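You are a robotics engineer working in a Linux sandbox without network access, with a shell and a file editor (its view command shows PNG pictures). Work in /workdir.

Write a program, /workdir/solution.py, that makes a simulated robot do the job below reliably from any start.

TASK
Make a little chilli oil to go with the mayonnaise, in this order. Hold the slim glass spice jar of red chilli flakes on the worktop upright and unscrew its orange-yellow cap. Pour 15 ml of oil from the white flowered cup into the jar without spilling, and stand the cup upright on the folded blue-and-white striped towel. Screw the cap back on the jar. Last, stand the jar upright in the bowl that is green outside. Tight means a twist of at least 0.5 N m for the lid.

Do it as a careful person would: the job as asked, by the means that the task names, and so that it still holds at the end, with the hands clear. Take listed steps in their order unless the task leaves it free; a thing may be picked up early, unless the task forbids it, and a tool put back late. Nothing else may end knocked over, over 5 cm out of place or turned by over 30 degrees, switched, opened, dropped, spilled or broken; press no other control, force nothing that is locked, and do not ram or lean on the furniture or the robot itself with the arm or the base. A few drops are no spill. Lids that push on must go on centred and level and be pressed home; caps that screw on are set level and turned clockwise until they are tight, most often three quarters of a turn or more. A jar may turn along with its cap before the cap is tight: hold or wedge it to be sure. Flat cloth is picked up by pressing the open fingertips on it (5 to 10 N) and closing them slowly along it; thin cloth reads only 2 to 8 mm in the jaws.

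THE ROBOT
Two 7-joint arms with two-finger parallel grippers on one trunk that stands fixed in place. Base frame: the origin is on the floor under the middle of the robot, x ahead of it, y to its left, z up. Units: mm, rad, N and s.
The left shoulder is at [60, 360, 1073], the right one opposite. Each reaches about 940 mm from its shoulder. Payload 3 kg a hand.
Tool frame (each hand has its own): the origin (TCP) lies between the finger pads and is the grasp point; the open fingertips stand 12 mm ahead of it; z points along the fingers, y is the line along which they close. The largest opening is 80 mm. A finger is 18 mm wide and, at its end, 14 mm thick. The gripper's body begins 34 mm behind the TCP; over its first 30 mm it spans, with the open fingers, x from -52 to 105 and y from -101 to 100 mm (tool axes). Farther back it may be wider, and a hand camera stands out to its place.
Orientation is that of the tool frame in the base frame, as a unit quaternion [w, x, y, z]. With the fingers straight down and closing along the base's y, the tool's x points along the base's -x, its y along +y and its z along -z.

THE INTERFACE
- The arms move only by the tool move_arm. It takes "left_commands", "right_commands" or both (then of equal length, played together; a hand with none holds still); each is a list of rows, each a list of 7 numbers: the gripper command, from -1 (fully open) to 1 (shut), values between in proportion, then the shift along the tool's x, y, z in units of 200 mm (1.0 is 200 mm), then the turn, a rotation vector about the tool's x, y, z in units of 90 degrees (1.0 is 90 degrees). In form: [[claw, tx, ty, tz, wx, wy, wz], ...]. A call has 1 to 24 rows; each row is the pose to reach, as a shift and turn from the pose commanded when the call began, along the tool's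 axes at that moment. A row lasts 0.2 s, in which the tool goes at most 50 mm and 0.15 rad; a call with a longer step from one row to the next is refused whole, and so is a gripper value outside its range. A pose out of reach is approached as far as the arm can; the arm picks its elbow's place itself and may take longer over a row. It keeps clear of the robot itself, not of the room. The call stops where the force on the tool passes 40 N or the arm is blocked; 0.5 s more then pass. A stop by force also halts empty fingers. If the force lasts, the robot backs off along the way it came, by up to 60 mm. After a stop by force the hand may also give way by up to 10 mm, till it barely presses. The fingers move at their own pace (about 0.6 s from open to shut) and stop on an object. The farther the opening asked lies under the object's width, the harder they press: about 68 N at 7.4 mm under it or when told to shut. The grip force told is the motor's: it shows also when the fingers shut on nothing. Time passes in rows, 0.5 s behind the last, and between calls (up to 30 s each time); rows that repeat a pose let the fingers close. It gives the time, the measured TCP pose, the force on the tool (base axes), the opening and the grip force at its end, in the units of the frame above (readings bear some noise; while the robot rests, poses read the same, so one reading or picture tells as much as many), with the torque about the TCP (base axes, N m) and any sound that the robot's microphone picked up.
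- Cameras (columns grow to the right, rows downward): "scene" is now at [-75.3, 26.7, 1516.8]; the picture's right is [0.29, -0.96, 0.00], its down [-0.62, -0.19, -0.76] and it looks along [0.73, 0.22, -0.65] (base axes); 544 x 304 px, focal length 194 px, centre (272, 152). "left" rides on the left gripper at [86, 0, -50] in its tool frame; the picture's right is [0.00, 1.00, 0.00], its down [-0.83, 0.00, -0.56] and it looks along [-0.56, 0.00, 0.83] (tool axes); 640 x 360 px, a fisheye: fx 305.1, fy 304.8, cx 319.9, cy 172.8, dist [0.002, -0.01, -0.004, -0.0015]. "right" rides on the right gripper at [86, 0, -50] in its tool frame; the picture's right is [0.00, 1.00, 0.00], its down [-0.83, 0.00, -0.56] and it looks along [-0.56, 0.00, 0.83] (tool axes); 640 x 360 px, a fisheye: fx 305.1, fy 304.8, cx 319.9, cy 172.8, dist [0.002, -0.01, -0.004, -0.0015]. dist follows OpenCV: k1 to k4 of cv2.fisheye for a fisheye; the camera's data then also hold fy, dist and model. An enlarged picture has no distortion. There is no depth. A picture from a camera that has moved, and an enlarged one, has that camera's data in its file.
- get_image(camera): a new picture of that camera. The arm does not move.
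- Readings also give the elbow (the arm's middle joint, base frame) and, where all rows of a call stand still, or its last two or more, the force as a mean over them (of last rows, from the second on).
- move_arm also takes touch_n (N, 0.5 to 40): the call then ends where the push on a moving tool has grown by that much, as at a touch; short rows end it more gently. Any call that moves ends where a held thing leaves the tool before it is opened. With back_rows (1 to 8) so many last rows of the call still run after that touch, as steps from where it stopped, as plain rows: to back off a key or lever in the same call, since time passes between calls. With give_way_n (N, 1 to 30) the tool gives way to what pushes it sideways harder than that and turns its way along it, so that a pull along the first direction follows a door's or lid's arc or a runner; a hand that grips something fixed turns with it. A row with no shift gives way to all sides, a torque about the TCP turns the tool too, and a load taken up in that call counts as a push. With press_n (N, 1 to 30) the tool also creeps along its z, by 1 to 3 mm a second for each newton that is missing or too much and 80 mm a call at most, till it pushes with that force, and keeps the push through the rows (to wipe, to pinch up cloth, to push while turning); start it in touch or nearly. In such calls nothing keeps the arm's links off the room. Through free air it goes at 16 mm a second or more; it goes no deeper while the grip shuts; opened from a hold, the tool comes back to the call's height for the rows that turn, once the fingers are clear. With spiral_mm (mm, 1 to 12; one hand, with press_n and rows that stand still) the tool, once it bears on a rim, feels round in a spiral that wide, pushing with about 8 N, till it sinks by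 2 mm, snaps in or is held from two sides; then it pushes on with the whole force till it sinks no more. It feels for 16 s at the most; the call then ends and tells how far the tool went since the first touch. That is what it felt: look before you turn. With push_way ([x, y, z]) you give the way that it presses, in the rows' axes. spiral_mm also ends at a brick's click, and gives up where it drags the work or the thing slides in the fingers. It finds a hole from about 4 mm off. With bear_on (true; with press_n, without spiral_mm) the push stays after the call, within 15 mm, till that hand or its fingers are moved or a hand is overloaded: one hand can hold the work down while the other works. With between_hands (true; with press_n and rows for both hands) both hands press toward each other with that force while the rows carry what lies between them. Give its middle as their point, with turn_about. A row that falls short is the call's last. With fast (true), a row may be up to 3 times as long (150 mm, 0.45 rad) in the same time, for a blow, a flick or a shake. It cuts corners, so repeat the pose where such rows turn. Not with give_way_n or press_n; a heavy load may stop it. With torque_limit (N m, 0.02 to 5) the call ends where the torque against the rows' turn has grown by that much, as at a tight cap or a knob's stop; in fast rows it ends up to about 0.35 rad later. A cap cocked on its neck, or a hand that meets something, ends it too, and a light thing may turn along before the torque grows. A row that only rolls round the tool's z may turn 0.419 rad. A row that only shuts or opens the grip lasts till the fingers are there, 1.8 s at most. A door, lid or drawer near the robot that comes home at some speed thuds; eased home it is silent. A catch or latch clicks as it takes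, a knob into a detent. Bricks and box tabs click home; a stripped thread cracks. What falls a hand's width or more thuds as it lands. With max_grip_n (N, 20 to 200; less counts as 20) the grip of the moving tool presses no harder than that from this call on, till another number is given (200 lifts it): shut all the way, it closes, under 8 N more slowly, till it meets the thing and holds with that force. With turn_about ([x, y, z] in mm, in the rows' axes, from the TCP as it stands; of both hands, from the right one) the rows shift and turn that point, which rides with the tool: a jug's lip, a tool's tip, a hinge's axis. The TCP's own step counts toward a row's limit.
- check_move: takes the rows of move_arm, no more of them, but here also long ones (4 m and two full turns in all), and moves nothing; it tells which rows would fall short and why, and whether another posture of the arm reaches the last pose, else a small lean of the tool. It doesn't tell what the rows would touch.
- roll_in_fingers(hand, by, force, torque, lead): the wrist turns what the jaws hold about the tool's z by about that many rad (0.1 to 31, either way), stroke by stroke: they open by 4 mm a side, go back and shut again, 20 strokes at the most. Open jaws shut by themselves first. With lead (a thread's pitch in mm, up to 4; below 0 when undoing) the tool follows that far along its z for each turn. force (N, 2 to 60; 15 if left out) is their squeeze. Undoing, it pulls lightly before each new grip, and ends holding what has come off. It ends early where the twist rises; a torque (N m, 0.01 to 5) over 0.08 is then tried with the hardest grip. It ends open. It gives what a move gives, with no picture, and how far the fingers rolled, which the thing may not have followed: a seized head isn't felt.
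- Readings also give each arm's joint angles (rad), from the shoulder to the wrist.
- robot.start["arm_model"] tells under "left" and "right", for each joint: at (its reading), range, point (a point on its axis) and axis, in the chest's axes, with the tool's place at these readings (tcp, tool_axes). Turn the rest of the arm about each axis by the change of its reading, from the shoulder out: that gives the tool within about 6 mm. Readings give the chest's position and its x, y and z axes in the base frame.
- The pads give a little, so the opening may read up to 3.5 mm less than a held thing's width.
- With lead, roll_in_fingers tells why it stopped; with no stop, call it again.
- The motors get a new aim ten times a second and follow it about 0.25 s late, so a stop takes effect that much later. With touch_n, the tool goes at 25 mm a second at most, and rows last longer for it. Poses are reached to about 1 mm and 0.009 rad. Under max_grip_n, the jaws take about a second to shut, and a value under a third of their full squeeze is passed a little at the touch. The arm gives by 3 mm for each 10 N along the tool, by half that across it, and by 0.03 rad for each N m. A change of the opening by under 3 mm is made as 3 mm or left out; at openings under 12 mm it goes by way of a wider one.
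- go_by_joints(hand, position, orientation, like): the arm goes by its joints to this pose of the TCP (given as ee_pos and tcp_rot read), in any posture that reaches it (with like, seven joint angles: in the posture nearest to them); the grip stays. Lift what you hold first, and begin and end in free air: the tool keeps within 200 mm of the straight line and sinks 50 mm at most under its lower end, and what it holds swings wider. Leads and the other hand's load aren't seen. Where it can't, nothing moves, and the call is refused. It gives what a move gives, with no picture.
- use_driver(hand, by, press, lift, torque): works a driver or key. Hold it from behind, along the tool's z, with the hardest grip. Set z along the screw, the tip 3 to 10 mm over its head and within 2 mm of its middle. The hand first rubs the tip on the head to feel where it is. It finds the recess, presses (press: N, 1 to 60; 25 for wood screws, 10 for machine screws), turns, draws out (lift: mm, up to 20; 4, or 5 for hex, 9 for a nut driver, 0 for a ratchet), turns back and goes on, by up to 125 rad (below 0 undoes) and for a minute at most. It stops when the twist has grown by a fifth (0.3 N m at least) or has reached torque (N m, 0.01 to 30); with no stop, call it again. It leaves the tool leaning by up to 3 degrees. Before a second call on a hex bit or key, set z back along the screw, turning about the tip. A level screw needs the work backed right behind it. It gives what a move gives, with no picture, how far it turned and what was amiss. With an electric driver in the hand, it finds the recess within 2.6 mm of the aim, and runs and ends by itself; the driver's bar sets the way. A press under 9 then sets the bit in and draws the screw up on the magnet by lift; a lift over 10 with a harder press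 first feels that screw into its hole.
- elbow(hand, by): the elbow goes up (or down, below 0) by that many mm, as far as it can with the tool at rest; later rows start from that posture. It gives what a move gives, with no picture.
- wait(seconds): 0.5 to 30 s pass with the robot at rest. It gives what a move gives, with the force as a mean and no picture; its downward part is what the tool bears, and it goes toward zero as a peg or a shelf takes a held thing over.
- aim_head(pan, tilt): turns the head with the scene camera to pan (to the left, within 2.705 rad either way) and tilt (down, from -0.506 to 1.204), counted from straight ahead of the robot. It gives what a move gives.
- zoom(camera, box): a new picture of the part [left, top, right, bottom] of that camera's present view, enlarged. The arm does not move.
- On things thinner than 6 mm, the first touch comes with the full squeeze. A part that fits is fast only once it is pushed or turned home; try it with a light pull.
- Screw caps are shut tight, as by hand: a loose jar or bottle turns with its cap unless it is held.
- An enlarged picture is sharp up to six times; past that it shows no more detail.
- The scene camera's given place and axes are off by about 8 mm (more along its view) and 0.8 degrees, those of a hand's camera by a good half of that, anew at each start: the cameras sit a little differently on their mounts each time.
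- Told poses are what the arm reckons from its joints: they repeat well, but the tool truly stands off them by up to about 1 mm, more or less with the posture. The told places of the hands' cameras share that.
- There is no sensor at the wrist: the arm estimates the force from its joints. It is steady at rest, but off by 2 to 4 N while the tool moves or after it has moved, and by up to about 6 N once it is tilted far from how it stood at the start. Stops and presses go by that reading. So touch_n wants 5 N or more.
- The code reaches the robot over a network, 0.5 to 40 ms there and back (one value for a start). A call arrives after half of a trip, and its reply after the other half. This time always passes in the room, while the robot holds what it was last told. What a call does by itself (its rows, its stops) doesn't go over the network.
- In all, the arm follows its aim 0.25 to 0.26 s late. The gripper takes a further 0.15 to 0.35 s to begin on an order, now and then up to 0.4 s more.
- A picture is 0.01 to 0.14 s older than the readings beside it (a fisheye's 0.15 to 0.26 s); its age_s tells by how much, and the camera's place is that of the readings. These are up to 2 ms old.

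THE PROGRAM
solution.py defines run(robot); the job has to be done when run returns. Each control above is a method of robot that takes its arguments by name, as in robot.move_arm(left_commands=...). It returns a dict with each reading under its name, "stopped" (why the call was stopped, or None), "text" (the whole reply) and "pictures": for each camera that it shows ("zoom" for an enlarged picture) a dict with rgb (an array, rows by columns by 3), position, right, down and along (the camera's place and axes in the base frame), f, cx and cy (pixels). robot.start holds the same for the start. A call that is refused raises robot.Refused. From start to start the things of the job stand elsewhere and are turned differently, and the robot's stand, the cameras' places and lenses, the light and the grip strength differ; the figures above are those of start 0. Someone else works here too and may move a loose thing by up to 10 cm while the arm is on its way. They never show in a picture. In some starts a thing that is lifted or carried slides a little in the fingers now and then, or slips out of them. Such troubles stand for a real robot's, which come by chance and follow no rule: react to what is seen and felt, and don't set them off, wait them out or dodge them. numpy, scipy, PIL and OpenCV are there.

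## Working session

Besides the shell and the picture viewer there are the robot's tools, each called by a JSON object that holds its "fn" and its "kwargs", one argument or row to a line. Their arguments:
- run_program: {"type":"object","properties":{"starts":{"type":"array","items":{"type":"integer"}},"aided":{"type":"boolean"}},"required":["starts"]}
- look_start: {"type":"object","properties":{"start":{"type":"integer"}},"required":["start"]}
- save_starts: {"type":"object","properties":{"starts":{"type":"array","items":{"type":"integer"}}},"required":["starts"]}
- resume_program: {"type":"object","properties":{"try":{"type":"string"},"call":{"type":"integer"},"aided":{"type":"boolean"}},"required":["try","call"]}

Start 0 reads:
clock: 0.0
left_ee_pos: [431.9, 295.6, 1295.0]
left_tcp_rot: [0.0, 0.0, 1.0, 0.0]
left_wrist_force: [0.0, 0.0, 0.0]
left_moment: [0.0, 0.0, 0.0]
left_opening: 80.0
left_grip_force: 0.1
left_joint angles: [0.056, -0.525, 0.08, 2.011, 0.04, 1.655, 0.129]
left_elbow: [-27.0, 358.0, 1387.9]
right_ee_pos: [527.5, -84.1, 1316.8]
right_tcp_rot: [0.0, 0.0, 1.0, 0.0]
right_wrist_force: [0.0, 0.0, 0.0]
right_moment: [0.0, 0.0, 0.0]
right_opening: 80.0
right_grip_force: 0.1
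right_joint angles: [0.452, 0.012, 0.084, 1.419, -0.002, 1.71, 0.534]
right_elbow: [134.1, -316.1, 1388.0]
chest position: [-0.1, -0.0, 1073.1]
chest axes: [[1.0, 0.0, 0.0], [0.0, 1.0, 0.0], [0.0, 0.0, 1.0]]
head pan, tilt: [0.293, 0.707]
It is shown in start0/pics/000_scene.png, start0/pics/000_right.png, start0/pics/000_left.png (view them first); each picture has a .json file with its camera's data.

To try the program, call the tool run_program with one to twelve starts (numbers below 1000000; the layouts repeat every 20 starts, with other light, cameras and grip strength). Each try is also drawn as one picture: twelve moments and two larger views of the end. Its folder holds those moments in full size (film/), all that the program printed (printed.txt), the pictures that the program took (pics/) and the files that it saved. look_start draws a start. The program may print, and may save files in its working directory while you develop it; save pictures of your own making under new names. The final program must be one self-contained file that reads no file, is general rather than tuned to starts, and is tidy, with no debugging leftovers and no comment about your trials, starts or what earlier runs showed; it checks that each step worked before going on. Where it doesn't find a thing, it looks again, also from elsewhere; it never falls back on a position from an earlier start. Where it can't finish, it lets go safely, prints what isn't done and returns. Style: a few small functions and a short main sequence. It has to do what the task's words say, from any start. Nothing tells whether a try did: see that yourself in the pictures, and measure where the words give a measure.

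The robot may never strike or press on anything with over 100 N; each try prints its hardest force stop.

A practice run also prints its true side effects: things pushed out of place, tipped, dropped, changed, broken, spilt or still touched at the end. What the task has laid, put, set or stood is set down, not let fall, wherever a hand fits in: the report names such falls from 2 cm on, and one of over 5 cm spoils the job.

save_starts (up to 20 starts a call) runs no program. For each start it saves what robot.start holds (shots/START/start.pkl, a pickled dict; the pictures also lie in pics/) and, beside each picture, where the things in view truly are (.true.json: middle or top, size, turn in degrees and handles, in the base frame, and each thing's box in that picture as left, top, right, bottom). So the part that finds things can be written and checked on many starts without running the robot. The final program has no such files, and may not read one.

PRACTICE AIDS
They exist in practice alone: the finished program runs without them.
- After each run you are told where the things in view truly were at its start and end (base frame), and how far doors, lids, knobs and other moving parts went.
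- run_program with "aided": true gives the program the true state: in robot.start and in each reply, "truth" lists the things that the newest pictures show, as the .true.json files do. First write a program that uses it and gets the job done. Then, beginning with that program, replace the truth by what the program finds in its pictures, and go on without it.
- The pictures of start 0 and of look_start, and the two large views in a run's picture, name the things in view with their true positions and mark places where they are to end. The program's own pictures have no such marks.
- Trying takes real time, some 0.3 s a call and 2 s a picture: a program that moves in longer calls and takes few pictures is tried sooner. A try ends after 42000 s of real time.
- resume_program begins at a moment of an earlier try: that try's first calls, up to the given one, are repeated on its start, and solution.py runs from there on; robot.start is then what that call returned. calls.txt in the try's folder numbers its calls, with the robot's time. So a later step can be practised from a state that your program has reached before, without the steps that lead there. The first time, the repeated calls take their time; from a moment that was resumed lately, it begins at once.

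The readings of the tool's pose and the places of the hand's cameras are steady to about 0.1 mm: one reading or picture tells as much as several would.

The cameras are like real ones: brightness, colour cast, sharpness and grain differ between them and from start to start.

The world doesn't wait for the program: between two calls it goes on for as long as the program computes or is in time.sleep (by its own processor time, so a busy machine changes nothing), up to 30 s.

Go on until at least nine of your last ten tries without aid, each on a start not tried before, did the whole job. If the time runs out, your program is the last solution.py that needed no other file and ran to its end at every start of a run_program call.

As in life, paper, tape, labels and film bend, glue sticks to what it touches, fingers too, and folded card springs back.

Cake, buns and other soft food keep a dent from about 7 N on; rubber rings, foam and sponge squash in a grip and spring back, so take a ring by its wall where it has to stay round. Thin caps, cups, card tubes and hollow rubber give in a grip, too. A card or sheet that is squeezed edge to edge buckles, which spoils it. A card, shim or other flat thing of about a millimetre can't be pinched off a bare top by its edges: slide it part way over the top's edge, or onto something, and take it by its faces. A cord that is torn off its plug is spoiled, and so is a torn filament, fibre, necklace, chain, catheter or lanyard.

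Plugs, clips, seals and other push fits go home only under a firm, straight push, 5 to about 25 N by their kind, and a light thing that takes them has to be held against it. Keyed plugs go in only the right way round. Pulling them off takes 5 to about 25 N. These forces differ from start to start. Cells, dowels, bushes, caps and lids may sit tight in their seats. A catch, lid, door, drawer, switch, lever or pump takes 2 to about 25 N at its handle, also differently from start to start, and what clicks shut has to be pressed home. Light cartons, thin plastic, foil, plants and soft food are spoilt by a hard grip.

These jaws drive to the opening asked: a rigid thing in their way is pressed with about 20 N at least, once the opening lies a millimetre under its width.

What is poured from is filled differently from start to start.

```bash
cd /workdir; ls -laR . | head -50; cat start0/pics/*.json; nproc; free -g; python3 -c "import cv2, scipy, numpy; print(cv2.__version__, scipy.__version__, numpy.__version__)"; pip list 2>/dev/null
```

```text
.:
total 16
drwxr-xr-x  4 agent agent 4096 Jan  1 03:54 .
drwxr-xr-x 22 root  root  4096 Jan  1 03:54 ..
drwxr-xr-x  2 agent agent 4096 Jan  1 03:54 pics
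drwxr-xr-x  3 agent agent 4096 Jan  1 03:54 start0

./pics:
total 8
drwxr-xr-x 2 agent agent 4096 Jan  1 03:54 .
drwxr-xr-x 4 agent agent 4096 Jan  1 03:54 ..

./start0:
total 12
drwxr-xr-x 3 agent agent 4096 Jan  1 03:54 .
drwxr-xr-x 4 agent agent 4096 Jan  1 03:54 ..
drwxr-xr-x 2 agent agent 4096 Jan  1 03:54 pics

./start0/pics:
total 940
drwxr-xr-x 2 agent agent   4096 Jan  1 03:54 .
drwxr-xr-x 3 agent agent   4096 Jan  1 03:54 ..
-rw-r--r-- 1 agent agent    264 Jan  1  1970 000_left.json
-rw-r--r-- 1 agent agent 352879 Jan  1  1970 000_left.png
-rw-r--r-- 1 agent agent    265 Jan  1  1970 000_right.json
-rw-r--r-- 1 agent agent 329369 Jan  1  1970 000_right.png
-rw-r--r-- 1 agent agent    195 Jan  1  1970 000_scene.json
-rw-r--r-- 1 agent agent 250001 Jan  1  1970 000_scene.png
{"position": [345.9, 295.8, 1345.5], "right": [0.0005, 1.0, 0.0003], "down": [0.8269, -0.0006, 0.5624], "along": [0.5624, 0.0, -0.8269], "f": 305.1, "cx": 319.9, "cy": 172.8, "fy": 304.8, "dist": [0.002, -0.01, -0.004, -0.0015], "model": "fisheye", "age_s": 0.208}{"position": [440.9, -83.5, 1366.7], "right": [0.0012, 1.0, -0.0], "down": [0.8261, -0.001, 0.5635], "along": [0.5635, -0.0007, -0.8261], "f": 305.1, "cx": 319.9, "cy": 172.8, "fy": 304.8, "dist": [0.002, -0.01, -0.004, -0.0015], "model": "fisheye", "age_s": 0.208}{"position": [-75.3, 26.7, 1516.8], "right": [0.2886, -0.9575, 0.0], "down": [-0.6221, -0.1875, -0.7601], "along": [0.7278, 0.2194, -0.6498], "f": 193.5, "cx": 272.0, "cy": 152.0, "age_s": 0.092}2
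               total        used        free      shared  buff/cache   available
Mem:               3           0           3           0           0           3
Swap:              0           0           0
4.12.0 1.16.1 2.3.5
```

View /workdir/start0/pics/000_scene.png

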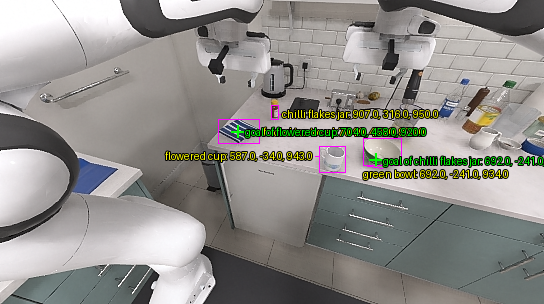

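View /workdir/start0/pics/000_right.png

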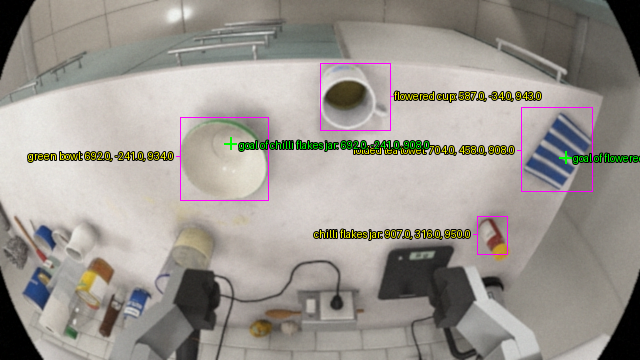

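View /workdir/start0/pics/000_left.png

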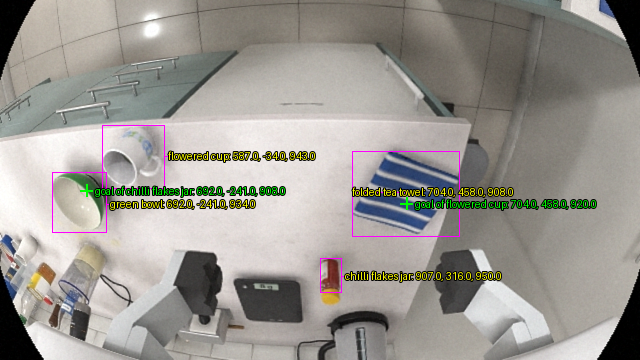

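{"fn": "save_starts", "kwargs": {
  "starts": [0,1,2,3,4,5,6,7,8,9,10,11,12,13,14,15,16,17,18,19]
}}

```text
shots/0: start.pkl, pics/000_scene.true.json, pics/000_right.true.json, pics/000_left.true.json
shots/1: start.pkl, pics/000_scene.true.json, pics/000_right.true.json, pics/000_left.true.json
shots/2: start.pkl, pics/000_scene.true.json, pics/000_right.true.json, pics/000_left.true.json
shots/3: start.pkl, pics/000_scene.true.json, pics/000_right.true.json, pics/000_left.true.json
shots/4: start.pkl, pics/000_scene.true.json, pics/000_right.true.json, pics/000_left.true.json
shots/5: start.pkl, pics/000_scene.true.json, pics/000_right.true.json, pics/000_left.true.json
shots/6: start.pkl, pics/000_scene.true.json, pics/000_right.true.json, pics/000_left.true.json
shots/7: start.pkl, pics/000_scene.true.json, pics/000_right.true.json, pics/000_left.true.json
shots/8: start.pkl, pics/000_scene.true.json, pics/000_right.true.json, pics/000_left.true.json
shots/9: start.pkl, pics/000_scene.true.json, pics/000_right.true.json, pics/000_left.true.json
shots/10: start.pkl, pics/000_scene.true.json, pics/000_right.true.json, pics/000_left.true.json
shots/11: start.pkl, pics/000_scene.true.json, pics/000_right.true.json, pics/000_left.true.json
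shots/12: start.pkl, pics/000_scene.true.json, pics/000_right.true.json, pics/000_left.true.json
shots/13: start.pkl, pics/000_scene.true.json, pics/000_right.true.json, pics/000_left.true.json
shots/14: start.pkl, pics/000_scene.true.json, pics/000_right.true.json, pics/000_left.true.json
shots/15: start.pkl, pics/000_scene.true.json, pics/000_right.true.json, pics/000_left.true.json
shots/16: start.pkl, pics/000_scene.true.json, pics/000_right.true.json, pics/000_left.true.json
shots/17: start.pkl, pics/000_scene.true.json, pics/000_right.true.json, pics/000_left.true.json
shots/18: start.pkl, pics/000_scene.true.json, pics/000_right.true.json, pics/000_left.true.json
shots/19: start.pkl, pics/000_scene.true.json, pics/000_right.true.json, pics/000_left.true.json
```

```bash
cd /workdir; ls shots/0 shots/0/pics; cat shots/0/pics/000_scene.true.json; echo; cat shots/0/pics/000_left.true.json; python3 -c "
import pickle
s=pickle.load(open('shots/0/start.pkl','rb'))
for k,v in s.items():
    if k=='pictures':
        for c,p in v.items(): print(c,{a:(b if a!='rgb' else b.shape) for a,b in p.items()})
    else: print(k,repr(v))
"
```

```text
shots/0:
pics
start.pkl

shots/0/pics:
000_left.json
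000_left.png
000_left.true.json
000_right.json
000_right.png
000_right.true.json
000_scene.json
000_scene.png
000_scene.true.json
{"time_s": 0.0, "things": [{"name": "chilli flakes jar", "centre": [907.0, 316.0, 950.0], "size": [43.0, 43.0, 100.0], "yaw": 56.0, "tilt": 0, "foot_top_z": [900.0, 1000.0], "box": [271, 105, 278, 119]}, {"name": "flowered cup", "centre": [587.0, -34.0, 943.0], "size": [80.0, 99.0, 85.0], "yaw": 12.0, "tilt": 0, "foot_top_z": [900.0, 985.0], "box": [319, 146, 345, 172]}, {"name": "folded tea towel", "centre": [704.0, 458.0, 908.0], "size": [158.0, 164.0, 17.0], "yaw": 158.0, "tilt": 0, "foot_top_z": [899.0, 917.0], "box": [218, 119, 259, 143]}, {"name": "dip bowl", "top": [692.0, -241.0, 908.0], "size": [54.0, 54.0], "yaw": -164.0}, {"name": "green bowl", "centre": [692.0, -241.0, 934.0], "size": [150.0, 148.0, 68.0], "yaw": -164.0, "tilt": 0, "foot_top_z": [900.0, 968.0], "box": [363, 138, 401, 165]}]}
{"time_s": 0.0, "things": [{"name": "chilli flakes jar", "centre": [907.0, 316.0, 950.0], "size": [43.0, 43.0, 100.0], "yaw": 56.0, "tilt": 0, "foot_top_z": [900.0, 1000.0], "box": [320, 258, 341, 292]}, {"name": "flowered cup", "centre": [587.0, -34.0, 943.0], "size": [80.0, 99.0, 85.0], "yaw": 12.0, "tilt": 0, "foot_top_z": [900.0, 985.0], "box": [102, 125, 164, 188]}, {"name": "folded tea towel", "centre": [704.0, 458.0, 908.0], "size": [158.0, 164.0, 17.0], "yaw": 158.0, "tilt": 0, "foot_top_z": [899.0, 917.0], "box": [352, 151, 459, 236]}, {"name": "dip bowl", "top": [692.0, -241.0, 908.0], "size": [54.0, 54.0], "yaw": -164.0}, {"name": "green bowl", "centre": [692.0, -241.0, 934.0], "size": [150.0, 148.0, 68.0], "yaw": -164.0, "tilt": 0, "foot_top_z": [900.0, 968.0], "box": [52, 172, 106, 232]}]}stopped None
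text 'clock: 0.0\nleft_ee_pos: [431.9, 295.6, 1295.0]\nleft_tcp_rot: [0.0, 0.0, 1.0, 0.0]\nleft_wrist_force: [0.0, 0.0, 0.0]\nleft_moment: [0.0, 0.0, 0.0]\nleft_opening: 80.0\nleft_grip_force: 0.1\nleft_joint angles: [0.056, -0.525, 0.08, 2.011, 0.04, 1.655, 0.129]\nleft_elbow: [-27.0, 358.0, 1387.9]\nright_ee_pos: [527.5, -84.1, 1316.8]\nright_tcp_rot: [0.0, 0.0, 1.0, 0.0]\nright_wrist_force: [0.0, 0.0, 0.0]\nright_moment: [0.0, 0.0, 0.0]\nright_opening: 80.0\nright_grip_force: 0.1\nright_joint angles: [0.452, 0.012, 0.084, 1.419, -0.002, 1.71, 0.534]\nright_elbow: [134.1, -316.1, 1388.0]\nchest position: [-0.1, -0.0, 1073.1]\nchest axes: [[1.0, 0.0, 0.0], [0.0, 1.0, 0.0], [0.0, 0.0, 1.0]]\nhead pan, tilt: [0.293, 0.707]'
clock 0.0
left_ee_pos [431.9, 295.6, 1295.0]
left_tcp_rot [0.0, 0.0, 1.0, 0.0]
left_wrist_force [0.0, 0.0, 0.0]
left_moment [0.0, 0.0, 0.0]
left_opening 80.0
left_grip_force 0.1
left_joint angles [0.056, -0.525, 0.08, 2.011, 0.04, 1.655, 0.129]
left_elbow [-27.0, 358.0, 1387.9]
right_ee_pos [527.5, -84.1, 1316.8]
right_tcp_rot [0.0, 0.0, 1.0, 0.0]
right_wrist_force [0.0, 0.0, 0.0]
right_moment [0.0, 0.0, 0.0]
right_opening 80.0
right_grip_force 0.1
right_joint angles [0.452, 0.012, 0.084, 1.419, -0.002, 1.71, 0.534]
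right_elbow [134.1, -316.1, 1388.0]
chest position [-0.1, -0.0, 1073.1]
chest axes [[1.0, 0.0, 0.0], [0.0, 1.0, 0.0], [0.0, 0.0, 1.0]]
head pan, tilt [0.293, 0.707]
scene {'position': array([ -75.3,   26.7, 1516.8]), 'right': array([ 0.2886, -0.9575,  0.    ]), 'down': array([-0.6221, -0.1875, -0.7601]), 'along': array([ 0.7278,  0.2194, -0.6498]), 'f': 193.5, 'cx': 272.0, 'cy': 152.0, 'age_s': 0.092, 'rgb': (304, 544, 3)}
right {'position': array([ 440.9,  -83.5, 1366.7]), 'right': array([ 0.0012,  1.    , -0.    ]), 'down': array([ 0.8261, -0.001 ,  0.5635]), 'along': array([ 5.635e-01, -7.000e-04, -8.261e-01]), 'f': 305.1, 'cx': 319.9, 'cy': 172.8, 'fy': 304.8, 'dist': array([ 0.002 , -0.01  , -0.004 , -0.0015]), 'model': 'fisheye', 'age_s': 0.208, 'rgb': (360, 640, 3)}
left {'position': array([ 345.9,  295.8, 1345.5]), 'right': array([5.e-04, 1.e+00, 3.e-04]), 'down': array([ 8.269e-01, -6.000e-04,  5.624e-01]), 'along': array([ 0.5624,  0.    , -0.8269]), 'f': 305.1, 'cx': 319.9, 'cy': 172.8, 'fy': 304.8, 'dist': array([ 0.002 , -0.01  , -0.004 , -0.0015]), 'model': 'fisheye', 'age_s': 0.208, 'rgb': (360, 640, 3)}
arm_model {'left': {'at': [0.0555, -0.52465, 0.08046, 2.01027, 0.04014, 1.65527, 0.12846], 'range': [[-2.86234, 2.86234], [-1.72788, 1.72788], [-2.86234, 2.86234], [0.10472, 3.03687], [-2.86234, 2.86234], [-0.57596, 3.12414], [-3.64774, 2.07694]], 'point': [[60.0, 360.0, 0.0], [60.0, 360.0, 0.0], [-98.0, 368.8, 273.5], [-27.3, 358.2, 314.7], [344.9, 306.8, 428.9], [344.9, 306.8, 428.9], [432.1, 295.5, 321.9]], 'axis': [[0.0, 0.0, -1.0], [0.0554, 0.9985, 0.0], [0.5001, -0.0278, -0.8655], [0.1247, 0.9914, 0.0402], [-0.9883, 0.1277, -0.0836], [0.1281, 0.9918, 0.0002], [0.0007, -0.0003, 1.0]], 'slides': [False, False, False, False, False, False, False], 'tcp':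 [432.0, 295.6, 221.9], 'tool_axes': [[-1.0, 0.0, 0.0007], [0.0, 1.0, 0.0003], [-0.0007, 0.0003, -1.0]]}, 'right': {'at': [0.45134, 0.01152, 0.0829, 1.41843, -0.00122, 1.71095, 0.53459], 'range': [[-2.86234, 2.86234], [-1.72788, 1.72788], [-2.86234, 2.86234], [0.10472, 3.03687], [-2.86234, 2.86234], [-0.57596, 3.12414], [-3.64774, 2.07694]], 'point': [[60.0, -360.0, 0.0], [60.0, -360.0, 0.0], [63.3, -358.4, 316.0], [134.3, -316.4, 315.0], [451.6, -128.8, 450.7], [451.6, -128.8, 450.7], [527.4, -84.0, 343.7]], 'axis': [[0.0, 0.0, 1.0], [-0.4362, 0.8999, 0.0], [0.0104, 0.005, 0.9999], [-0.5092, 0.8607, 0.001], [0.8522, 0.504, 0.1405], [-0.5091, 0.8607, -0.0002], [0.0007, 0.0002, -1.0]], 'slides': [False, False, False, False, False, False, False], 'tcp': [527.5, -84.0, 243.7], 'tool_axes': [[-1.0, 0.0006, -0.0007], [0.0006, 1.0, 0.0002], [0.0007, 0.0002, -1.0]]}}
```

```bash
cd /workdir; cat > tools_list.py <<'E'
import pickle, json, glob
for i in range(20):
    s=pickle.load(open(f'shots/{i}/start.pkl','rb'))
    th={}
    for c in ['scene','left','right']:
        for t in json.load(open(f'shots/{i}/pics/000_{c}.true.json'))['things']:
            th.setdefault(t['name'],t).setdefault('in',[]).append(c[0])
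    print(i,'L',s['left_ee_pos'],'R',s['right_ee_pos'],s['head pan, tilt'],s['chest position'],s['pictures']['scene']['position'],s['pictures']['scene']['f'])
    for n,t in th.items(): print('    ',n,t.get('centre',t.get('top')),t['size'],t['yaw'],t.get('foot_top_z'),t['in'])
E
python3 tools_list.py
python3 -c "
from PIL import Image
for c in ['scene','left','right']:
  for k in range(2):
    ims=[Image.open(f'shots/{i}/pics/000_{c}.png') for i in range(10*k,10*k+10)]
    w,h=ims[0].size
    M=Image.new('RGB',(w*3,h*4))
    for i,im in enumerate(ims): M.paste(im,((i%3)*w,(i//3)*h))
    M.save(f'/tmp/m_{c}{k}.png')
"
```

```text
0 L [431.9, 295.6, 1295.0] R [527.5, -84.1, 1316.8] [0.293, 0.707] [-0.1, -0.0, 1073.1] [ -75.3   26.7 1516.8] 193.5
     chilli flakes jar [907.0, 316.0, 950.0] [43.0, 43.0, 100.0] 56.0 [900.0, 1000.0] ['s', 'l', 'r']
     flowered cup [587.0, -34.0, 943.0] [80.0, 99.0, 85.0] 12.0 [900.0, 985.0] ['s', 'l', 'r']
     folded tea towel [704.0, 458.0, 908.0] [158.0, 164.0, 17.0] 158.0 [899.0, 917.0] ['s', 'l', 'r']
     dip bowl [692.0, -241.0, 908.0] [54.0, 54.0] -164.0 None ['s', 'l', 'r']
     green bowl [692.0, -241.0, 934.0] [150.0, 148.0, 68.0] -164.0 [900.0, 968.0] ['s', 'l', 'r']
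1 L [602.8, 215.1, 1260.7] R [449.1, -184.1, 1308.4] [0.047, 0.696] [-0.0, -0.1, 1072.8] [ -71.     4.4 1517.7] 249.7
     chilli flakes jar [612.0, 41.0, 950.0] [43.0, 43.0, 100.0] -46.0 [900.0, 1000.0] ['s', 'l', 'r']
     flowered cup [486.0, -168.0, 943.0] [80.0, 99.0, 85.0] 72.0 [900.0, 985.0] ['s', 'l', 'r']
     folded tea towel [526.0, 390.0, 908.0] [158.0, 164.0, 17.0] 119.0 [899.0, 917.0] ['s', 'l', 'r']
     dip bowl [425.0, -448.0, 908.0] [54.0, 54.0] 28.0 None ['s', 'l', 'r']
     lid [612.0, 41.0, 994.0] [39.0, 39.0, 18.0] -46.0 [985.0, 1003.0] ['s', 'l', 'r']Traceback (most recent call last):
  File "/workdir/tools_list.py", line 9, in <module>
    for n,t in th.items(): print('    ',n,t.get('centre',t.get('top')),t['size'],t['yaw'],t.get('foot_top_z'),t['in'])
                                                                       ~^^^^^^^^
KeyError: 'size'
```

View /tmp/m_scene0.png

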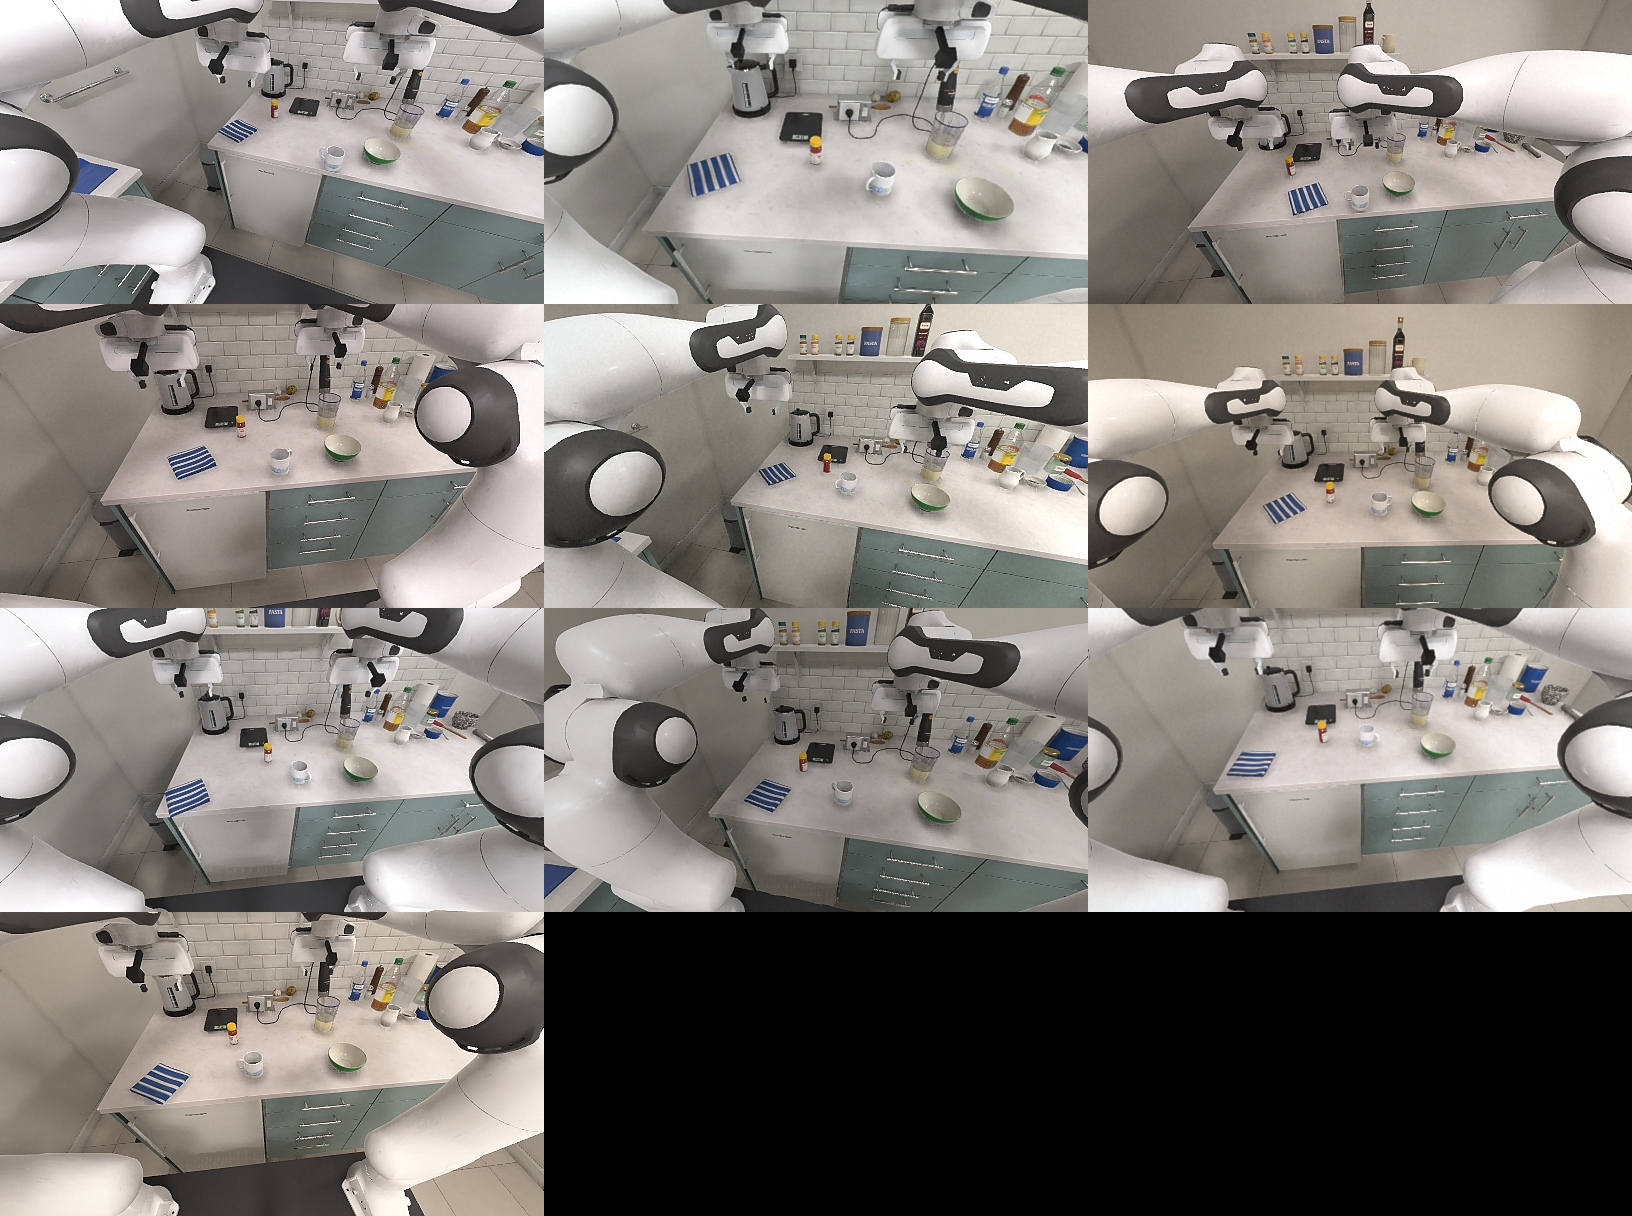

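```bash
cd /workdir; cat shots/1/pics/000_scene.true.json; echo; cat > tools_list.py <<'E'
import pickle, json, glob
for i in range(20):
    s=pickle.load(open(f'shots/{i}/start.pkl','rb'))
    th={}
    for c in ['scene','left','right']:
        for t in json.load(open(f'shots/{i}/pics/000_{c}.true.json'))['things']:
            th.setdefault(t['name'],t).setdefault('in',[]).append(c[0])
    print(i,'L',s['left_ee_pos'],'R',s['right_ee_pos'],s['head pan, tilt'],s['chest position'][2],s['pictures']['scene']['f'],s['pictures']['left']['f'],s['pictures']['right']['f'])
    print('    ',' | '.join(f"{n.split()[-1] if n!='dip bowl' else 'dip'} {[int(x) for x in t.get('centre',t.get('top',[0]))]} {t.get('yaw')} {''.join(t['in'])}" for n,t in th.items() if n!='dip bowl'))
E
python3 tools_list.py
```

```text
{"time_s": 0.0, "things": [{"name": "chilli flakes jar", "centre": [612.0, 41.0, 950.0], "size": [43.0, 43.0, 100.0], "yaw": -46.0, "tilt": 0, "foot_top_z": [900.0, 1000.0], "box": [265, 145, 278, 165]}, {"name": "flowered cup", "centre": [486.0, -168.0, 943.0], "size": [80.0, 99.0, 85.0], "yaw": 72.0, "tilt": 0, "foot_top_z": [900.0, 985.0], "box": [321, 161, 352, 196]}, {"name": "folded tea towel", "centre": [526.0, 390.0, 908.0], "size": [158.0, 164.0, 17.0], "yaw": 119.0, "tilt": 0, "foot_top_z": [899.0, 917.0], "box": [143, 153, 197, 197]}, {"name": "dip bowl", "top": [425.0, -448.0, 908.0], "size": [54.0, 54.0], "yaw": 28.0}, {"name": "lid", "centre": [612.0, 41.0, 994.0], "size": [39.0, 39.0, 18.0], "yaw": -46.0, "tilt": 0, "foot_top_z": [985.0, 1003.0], "box": [266, 136, 277, 147]}, {"name": "speed dial", "centre": [782.0, -391.0, 1269.0], "handles": [[782.0, -391.0, 1269.0]], "moves": "turns", "axis": [0.22, 0.08, 0.97], "pivot": [782.0, -391.0, 1269.0], "now": 0.0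, "shut_open": [0.0, 160.0]}, {"name": "kitchen scale tare button", "centre": [734.0, 55.0, 919.0], "handles": [[734.0, 55.0, 921.0]], "moves": "slides", "axis": [0.0, 0.0, -1.0], "now": -0.0, "shut_open": [0.0, 2.0]}, {"name": "stick blender", "centre": [769.0, -396.0, 1171.0], "size": [54.0, 73.0, 182.0], "yaw": -70.0, "tilt": 166, "foot_top_z": [1074.0, 1268.0], "box": [393, 65, 415, 106]}, {"name": "kitchen scale", "centre": [820.0, 110.0, 909.0], "size": [170.0, 220.0, 18.0], "yaw": -90.0, "tilt": 0, "foot_top_z": [900.0, 918.0], "box": [235, 112, 279, 142]}, {"name": "kettle lid", "centre": [976.0, 364.0, 1115.0], "handles": [[970.0, 379.0, 1138.0]], "moves": "turns", "axis": [0.94, 0.34, 0.0], "pivot": [995.0, 309.0, 1115.0], "now": -0.0, "shut_open": [0.0, 82.0], "box": [191, 58, 216, 70]}, {"name": "kettle switch", "centre": [902.0, 282.0, 938.0], "handles": [[899.0, 278.0, 942.0]], "moves": "turns", "axis": [0.76, -0.64, 0.0], "pivot": [927.0, 311.0, 938.0], "now": 0.0, "shut_open": [0.0, 14.0], "box": [216, 107, 226, 112]}]}
0 L [431.9, 295.6, 1295.0] R [527.5, -84.1, 1316.8] [0.293, 0.707] 1073.1 193.5 305.1 305.1
     jar [907, 316, 950] 56.0 slr | cup [587, -34, 943] 12.0 slr | towel [704, 458, 908] 158.0 slr | bowl [692, -241, 934] -164.0 slr
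1 L [602.8, 215.1, 1260.7] R [449.1, -184.1, 1308.4] [0.047, 0.696] 1072.8 249.7 305.1 305.1
     jar [612, 41, 950] -46.0 slr | cup [486, -168, 943] 72.0 slr | towel [526, 390, 908] 119.0 slr | lid [612, 41, 994] -46.0 slr | dial [782, -391, 1269] None slr | button [734, 55, 919] None slr | blender [769, -396, 1171] -70.0 slr | scale [820, 110, 909] -90.0 slr | lid [976, 364, 1115] None slr | switch [902, 282, 938] None slr
2 L [508.8, 267.8, 1241.3] R [478.3, -80.3, 1238.9] [-0.117, 0.531] 1073.1 191.5 305.1 305.1
     jar [812, 268, 950] 42.0 slr | cup [543, -65, 943] 25.0 slr | towel [613, 161, 908] -70.0 slr | bowl [611, -264, 934] -163.0 slr | lid [812, 268, 994] 42.0 slr
3 L [508.7, 191.4, 1300.9] R [611.9, -267.8, 1295.9] [-0.122, 0.695] 1072.9 224.9 305.1 305.1
     jar [842, 12, 950] -79.0 slr | cup [587, -138, 943] -112.0 slr | towel [671, 222, 908] 26.0 slr | key [951, -402, 1227] None slr | key [945, -404, 1203] None slr | bowl [632, -403, 934] -100.0 slr | dial [982, -391, 1269] None slr | blender [969, -396, 1171] -70.0 slr | shaft [920, -413, 1000] -70.0 slr
4 L [526.4, 335.1, 1339.1] R [503.9, -152.9, 1263.1] [0.213, 0.506] 1073.0 203.3 305.1 305.1
     jar [883, 171, 950] 91.0 slr | cup [725, 53, 943] 62.0 slr | towel [797, 431, 908] -45.0 slr | bowl [703, -300, 934] 97.0 slr
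5 L [614.5, 322.6, 1238.8] R [637.2, -156.8, 1236.2] [-0.03, 0.436] 1073.0 200.1 305.1 305.1
     jar [753, 126, 950] -148.0 slr | cup [680, -116, 943] -129.0 slr | towel [705, 342, 908] 130.0 slr | lid [753, 126, 994] -148.0 slr | bowl [662, -327, 934] 99.0 slr | key [945, -354, 1203] None slr | blender [969, -346, 1171] -70.0 slr | shaft [920, -363, 1000] -70.0 slr | beaker [893, -372, 977] -90.0 slr
6 L [576.4, 188.4, 1310.3] R [498.3, -335.2, 1318.2] [-0.091, 0.689] 1073.0 181.8 305.1 305.1
     jar [695, -64, 950] -23.0 slr | cup [534, -206, 943] 160.0 slr | towel [480, 304, 908] 26.0 slr | key [851, -502, 1227] None slr | key [845, -504, 1203] None slr | bowl [529, -480, 934] -107.0 slr | lid [695, -64, 994] -23.0 slr | blender [869, -496, 1171] -70.0 slr
7 L [585.4, 370.8, 1312.9] R [557.0, -151.9, 1274.8] [0.178, 0.611] 1072.9 182.8 305.1 305.1
     jar [698, 226, 950] 44.0 slr | cup [516, 15, 943] -1.0 slr | towel [488, 344, 908] -14.0 slr | blender [819, -346, 1171] -70.0 slr | lid [698, 226, 994] 44.0 slr | shaft [770, -363, 1000] -70.0 slr | bowl [488, -365, 934] -141.0 slr | beaker [743, -373, 977] -90.0 slr
8 L [563.5, 268.5, 1320.2] R [508.4, -213.6, 1314.9] [-0.103, 0.717] 1073.0 210.9 305.1 305.1
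     jar [775, 89, 950] 32.0 slr | cup [732, -129, 943] 172.0 slr | towel [638, 394, 908] -8.0 slr | lid [775, 89, 994] 32.0 slr
9 L [482.6, 236.3, 1265.1] R [593.6, -246.6, 1247.7] [-0.117, 0.789] 1073.0 193.0 305.1 305.1
     jar [671, 88, 950] -118.0 slr | cup [462, 12, 943] 30.0 slr | towel [449, 365, 908] 150.0 slr | key [795, -354, 1203] None slr | key [801, -352, 1227] None slr | blender [819, -346, 1171] -70.0 slr | dial [832, -341, 1269] None slr | shaft [770, -363, 1000] -70.0 slr | beaker [743, -373, 977] -90.0 slr | lid [671, 88, 994] -118.0 slr | bowl [461, -377, 934] 50.0 slr | cord [909, -269, 957] None slr
10 L [424.4, 305.8, 1333.7] R [470.1, -118.0, 1275.1] [0.059, 0.524] 1073.1 203.7 305.1 305.1
     jar [673, 235, 950] 124.0 slr | cup [533, -26, 943] -163.0 slr | towel [565, 415, 908] 161.0 slr | key [801, -352, 1227] None slr | key [795, -354, 1203] None slr | lid [673, 235, 994] 124.0 slr | blender [819, -346, 1171] -70.0 slr | dial [832, -341, 1269] None slr
11 L [474.3, 368.9, 1280.9] R [478.0, -84.7, 1301.9] [0.347, 0.771] 1073.0 233.4 305.1 305.1
     jar [699, 275, 950] -132.0 slr | cup [547, 113, 943] -77.0 slr | towel [498, 491, 908] -43.0 slr | lid [699, 275, 994] -132.0 slr | bowl [552, -242, 934] 160.0 slr | key [851, -302, 1227] None slr | key [845, -304, 1203] None slr
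12 L [590.4, 222.6, 1279.0] R [555.6, -278.7, 1302.7] [-0.094, 0.571] 1072.9 226.1 305.1 305.1
     jar [775, 26, 950] 65.0 slr | cup [741, -227, 943] -96.0 slr | towel [736, 216, 908] -126.0 slr | lid [775, 26, 994] 65.0 slr | bowl [619, -419, 934] -56.0 slr | key [951, -402, 1227] None slr | key [945, -404, 1203] None slr | blender [969, -396, 1171] -70.0 slr | dial [982, -391, 1269] None slr
13 L [549.2, 286.4, 1311.0] R [646.1, -166.7, 1231.4] [-0.129, 0.841] 1072.9 242.8 305.1 305.1
     jar [665, 194, 950] 58.0 slr | cup [538, -17, 943] -69.0 slr | towel [458, 157, 908] -73.0 slr | key [795, -354, 1203] None slr | blender [819, -346, 1171] -70.0 slr | dial [832, -341, 1269] None slr | shaft [770, -363, 1000] -70.0 slr | lid [665, 194, 994] 58.0 slr | beaker [743, -373, 977] -90.0 slr | bowl [484, -341, 934] 44.0 slr | cord [909, -269, 957] None slr | switch [941, -107, 952] None slr | plug [920, -40, 952] -90.0 slr | button [784, 105, 919] None slr
14 L [537.7, 99.6, 1234.6] R [491.7, -258.0, 1285.2] [-0.297, 0.731] 1073.1 193.9 305.1 305.1
     jar [677, -17, 950] -9.0 slr | cup [644, -209, 943] -20.0 slr | towel [522, 145, 908] 155.0 slr | lid [677, -17, 994] -9.0 slr | key [851, -502, 1227] None slr | key [845, -504, 1203] None slr
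15 L [540.9, 310.9, 1245.3] R [596.0, -115.7, 1264.1] [0.08, 0.627] 1073.2 194.3 305.1 305.1
     jar [591, 145, 950] -175.0 slr | cup [422, 34, 943] 94.0 slr | towel [532, 314, 908] 178.0 slr | lid [591, 145, 994] -175.0 slr | key [751, -402, 1227] None slr | key [745, -404, 1203] None slr | dial [782, -391, 1269] None slr | blender [769, -396, 1171] -70.0 slr | shaft [720, -413, 1000] -70.0 slr | button [734, 55, 919] None slr | plug [870, -90, 952] -90.0 slr | switch [891, -157, 952] None slr | beaker [693, -422, 977] -90.0 slr | bowl [412, -346, 934] -24.0 slr
16 L [510.2, 195.5, 1325.2] R [514.0, -239.6, 1288.5] [-0.192, 0.674] 1073.1 245.3 305.1 305.1
     jar [831, 18, 950] 153.0 slr | cup [726, -130, 943] 178.0 slr | towel [579, 297, 908] -179.0 slr
17 L [483.7, 241.3, 1309.1] R [499.0, -149.4, 1318.3] [0.01, 0.752] 1072.9 200.1 305.1 305.1
     jar [586, 113, 950] 126.0 slr | cup [377, -58, 943] -76.0 slr | towel [543, 339, 908] 78.0 slr | lid [586, 113, 994] 126.0 slr | key [751, -402, 1227] None slr | key [745, -404, 1203] None slr | dial [782, -391, 1269] None slr | blender [769, -396, 1171] -70.0 slr | bowl [455, -329, 934] 97.0 slr
18 L [545.7, 290.7, 1295.6] R [518.8, -165.2, 1236.4] [-0.187, 0.846] 1073.1 189.6 305.1 305.1
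     jar [844, 154, 950] 64.0 slr | cup [724, -108, 943] 173.0 slr | towel [645, 170, 908] 167.0 slr | lid [844, 154, 994] 64.0 slr
19 L [592.8, 324.3, 1289.1] R [470.2, -119.5, 1318.1] [0.119, 0.897] 1073.0 245.5 305.1 305.1
     jar [579, 226, 950] 16.0 slr | cup [503, -54, 943] 68.0 slr | towel [401, 349, 908] 48.0 slr | lid [579, 226, 994] 16.0 slr | lid [976, 364, 1115] None slr | blender [769, -396, 1171] -70.0 slr
```

View /tmp/m_right0.png

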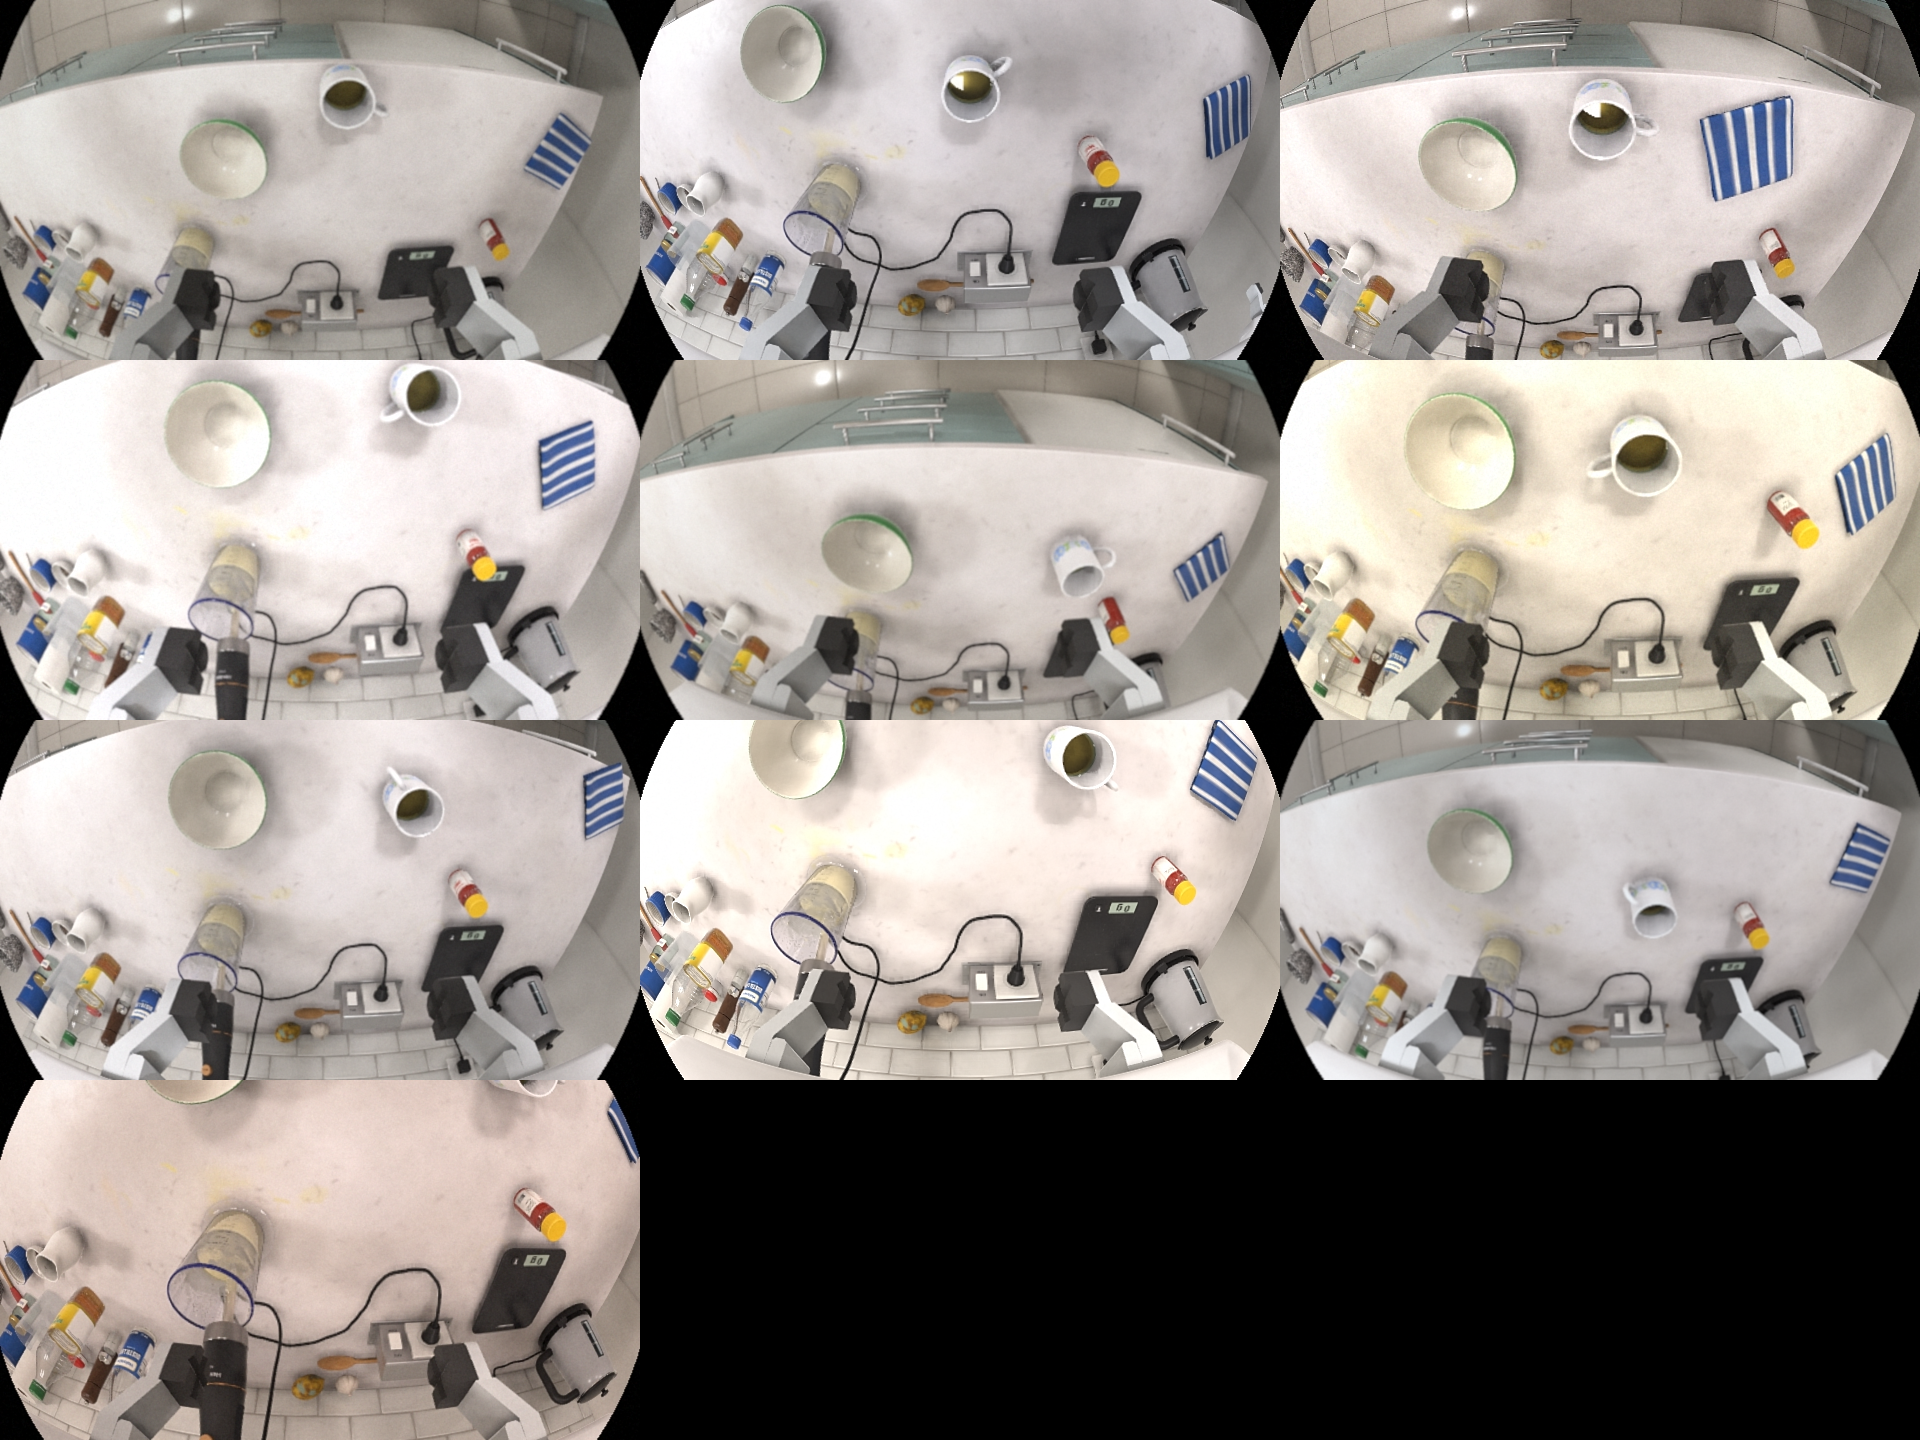

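```bash
cd /workdir; mkdir -p dev; cat > dev/base.py <<'E'
import numpy as np, cv2, pickle, os
from scipy.spatial.transform import Rotation as Rot
np.set_printoptions(precision=3, suppress=True, linewidth=200)
def unit(v):
    v=np.asarray(v,float); return v/np.linalg.norm(v)
def rot(v): return Rot.from_rotvec(v).as_matrix()
def rotvec(R): return Rot.from_matrix(R).as_rotvec()
def frame(z,x):
    z=unit(z); x=unit(np.asarray(x,float)-z*np.dot(x,z)); return np.column_stack([x,np.cross(z,x),z])
class Bot:
    def __init__(s,robot):
        s.r=robot; s.last=robot.start; s.claw={'left':-1,'right':-1}
    def pose(s,h):
        w,x,y,z=s.last[h+'_tcp_rot']
        return np.array(s.last[h+'_ee_pos'],float),Rot.from_quat([x,y,z,w]).as_matrix()
    def call(s,name,**kw):
        r=getattr(s.r,name)(**kw)
        if 'left_ee_pos' in r: s.last=r
        return r
    def rows(s,h,p,R,step=40,turn=0.12):
        p0,R0=s.pose(h)
        d=R0.T@(np.asarray(p,float)-p0); w=rotvec(R0.T@R)
        n=int(max(1,np.ceil(np.linalg.norm(d)/step),np.ceil(np.linalg.norm(w)/turn)))
        return [[s.claw[h],*(d*k/n/200),*(w*k/n/(np.pi/2))] for k in range(1,n+1)]
    def move(s,h,p,R=None,step=40,turn=0.12,**kw):
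        if R is None: R=s.pose(h)[1]
        while True:
            rows=s.rows(h,p,R,step,turn)
            r=s.call('move_arm',**{h+'_commands':[[float(v) for v in x] for x in rows[:24]]},**kw)
            if len(rows)<=24 or r['stopped']: break
        q,Q=s.pose(h)
        print(h,'move',np.round(p,1),'err',np.round(q-p,1),np.round(np.degrees(rotvec(Q@R.T)),2),'F',r[h+'_wrist_force'],'q',r[h+'_joint angles'],r['stopped'])
        return r
    def grip(s,h,c,**kw):
        s.claw[h]=c
        r=s.call('move_arm',**{h+'_commands':[[c,0,0,0,0,0,0]]},**kw)
        print(h,'grip',c,r[h+'_opening'],r[h+'_grip_force'],r[h+'_wrist_force'],r['stopped'])
        return r
    def pic(s,c): return s.call('get_image',camera=c)['pictures'][c]
    def zoom(s,c,box): return s.call('zoom',camera=c,box=[float(b) for b in box])['pictures']['zoom']
def project(pic,P):
    d=np.asarray(P,float)-pic['position']
    x,y,z=d@pic['right'],d@pic['down'],d@pic['along']
    if pic.get('model')=='fisheye':
        r=np.hypot(x,y); t=np.arctan2(r,z); k=pic['dist']
        s=t*(1+k[0]*t**2+k[1]*t**4+k[2]*t**6+k[3]*t**8)/np.maximum(r,1e-9)
    else: s=1/z
    return np.stack([pic['cx']+pic['f']*x*s,pic['cy']+pic.get('fy',pic['f'])*y*s],-1)
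def truth(r,name):
    t=r['truth']
    if isinstance(t,dict): t=t['things']
    for x in t:
        if x['name']==name: return x
E
cat > solution.py <<'E'
import sys, os
sys.path.insert(0,'/workdir')
print(os.getcwd(), os.listdir('.'))
from dev.base import *
def run(robot):
    print(robot.start['truth'])
    print([m for m in dir(robot) if not m.startswith('_')])
    b=Bot(robot)
    cup=np.array(truth(robot.start,'flowered cup')['centre']); jar=np.array(truth(robot.start,'chilli flakes jar')['centre'])
    D=frame([0,0,-1],[-1,0,0])
    r=b.move('right',cup+[0,0,130],D)
    print(r['text']); print(r.keys(), r['pictures'].keys())
    p=b.pic('right'); u=project(p,cup); print(u)
    z=b.zoom('right',[u[0]-110,u[1]-90,u[0]+110,u[1]+90]); print({k:(v if k!='rgb' else v.shape) for k,v in z.items()})
    S=frame([0.8,-0.6,-0.25],[0,0,1])
    r=b.move('left',[450,230,1150],D)
    r=b.move('left',[450,230,1150],frame([0,0,-1],[0.0,-1,0]))
    r=b.move('left',[450,230,1150],frame([0,0,-1],[0.8,-0.6,0]))
    r=b.move('left',jar-100*S[:,2]+[0,0,60],S)
    r=b.move('left',jar-100*S[:,2]+[0,0,10],S)
    p=b.pic('left'); u=project(p,jar); print(u)
    z=b.zoom('left',[u[0]-110,u[1]-110,u[0]+110,u[1]+110])
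    r=b.call('wait',seconds=5); print(r['text']); print(r.get('truth'))
    r=b.call('get_image',camera='scene'); print(r['text']); print(r.get('truth'))
E
```

```text
(no output)
```

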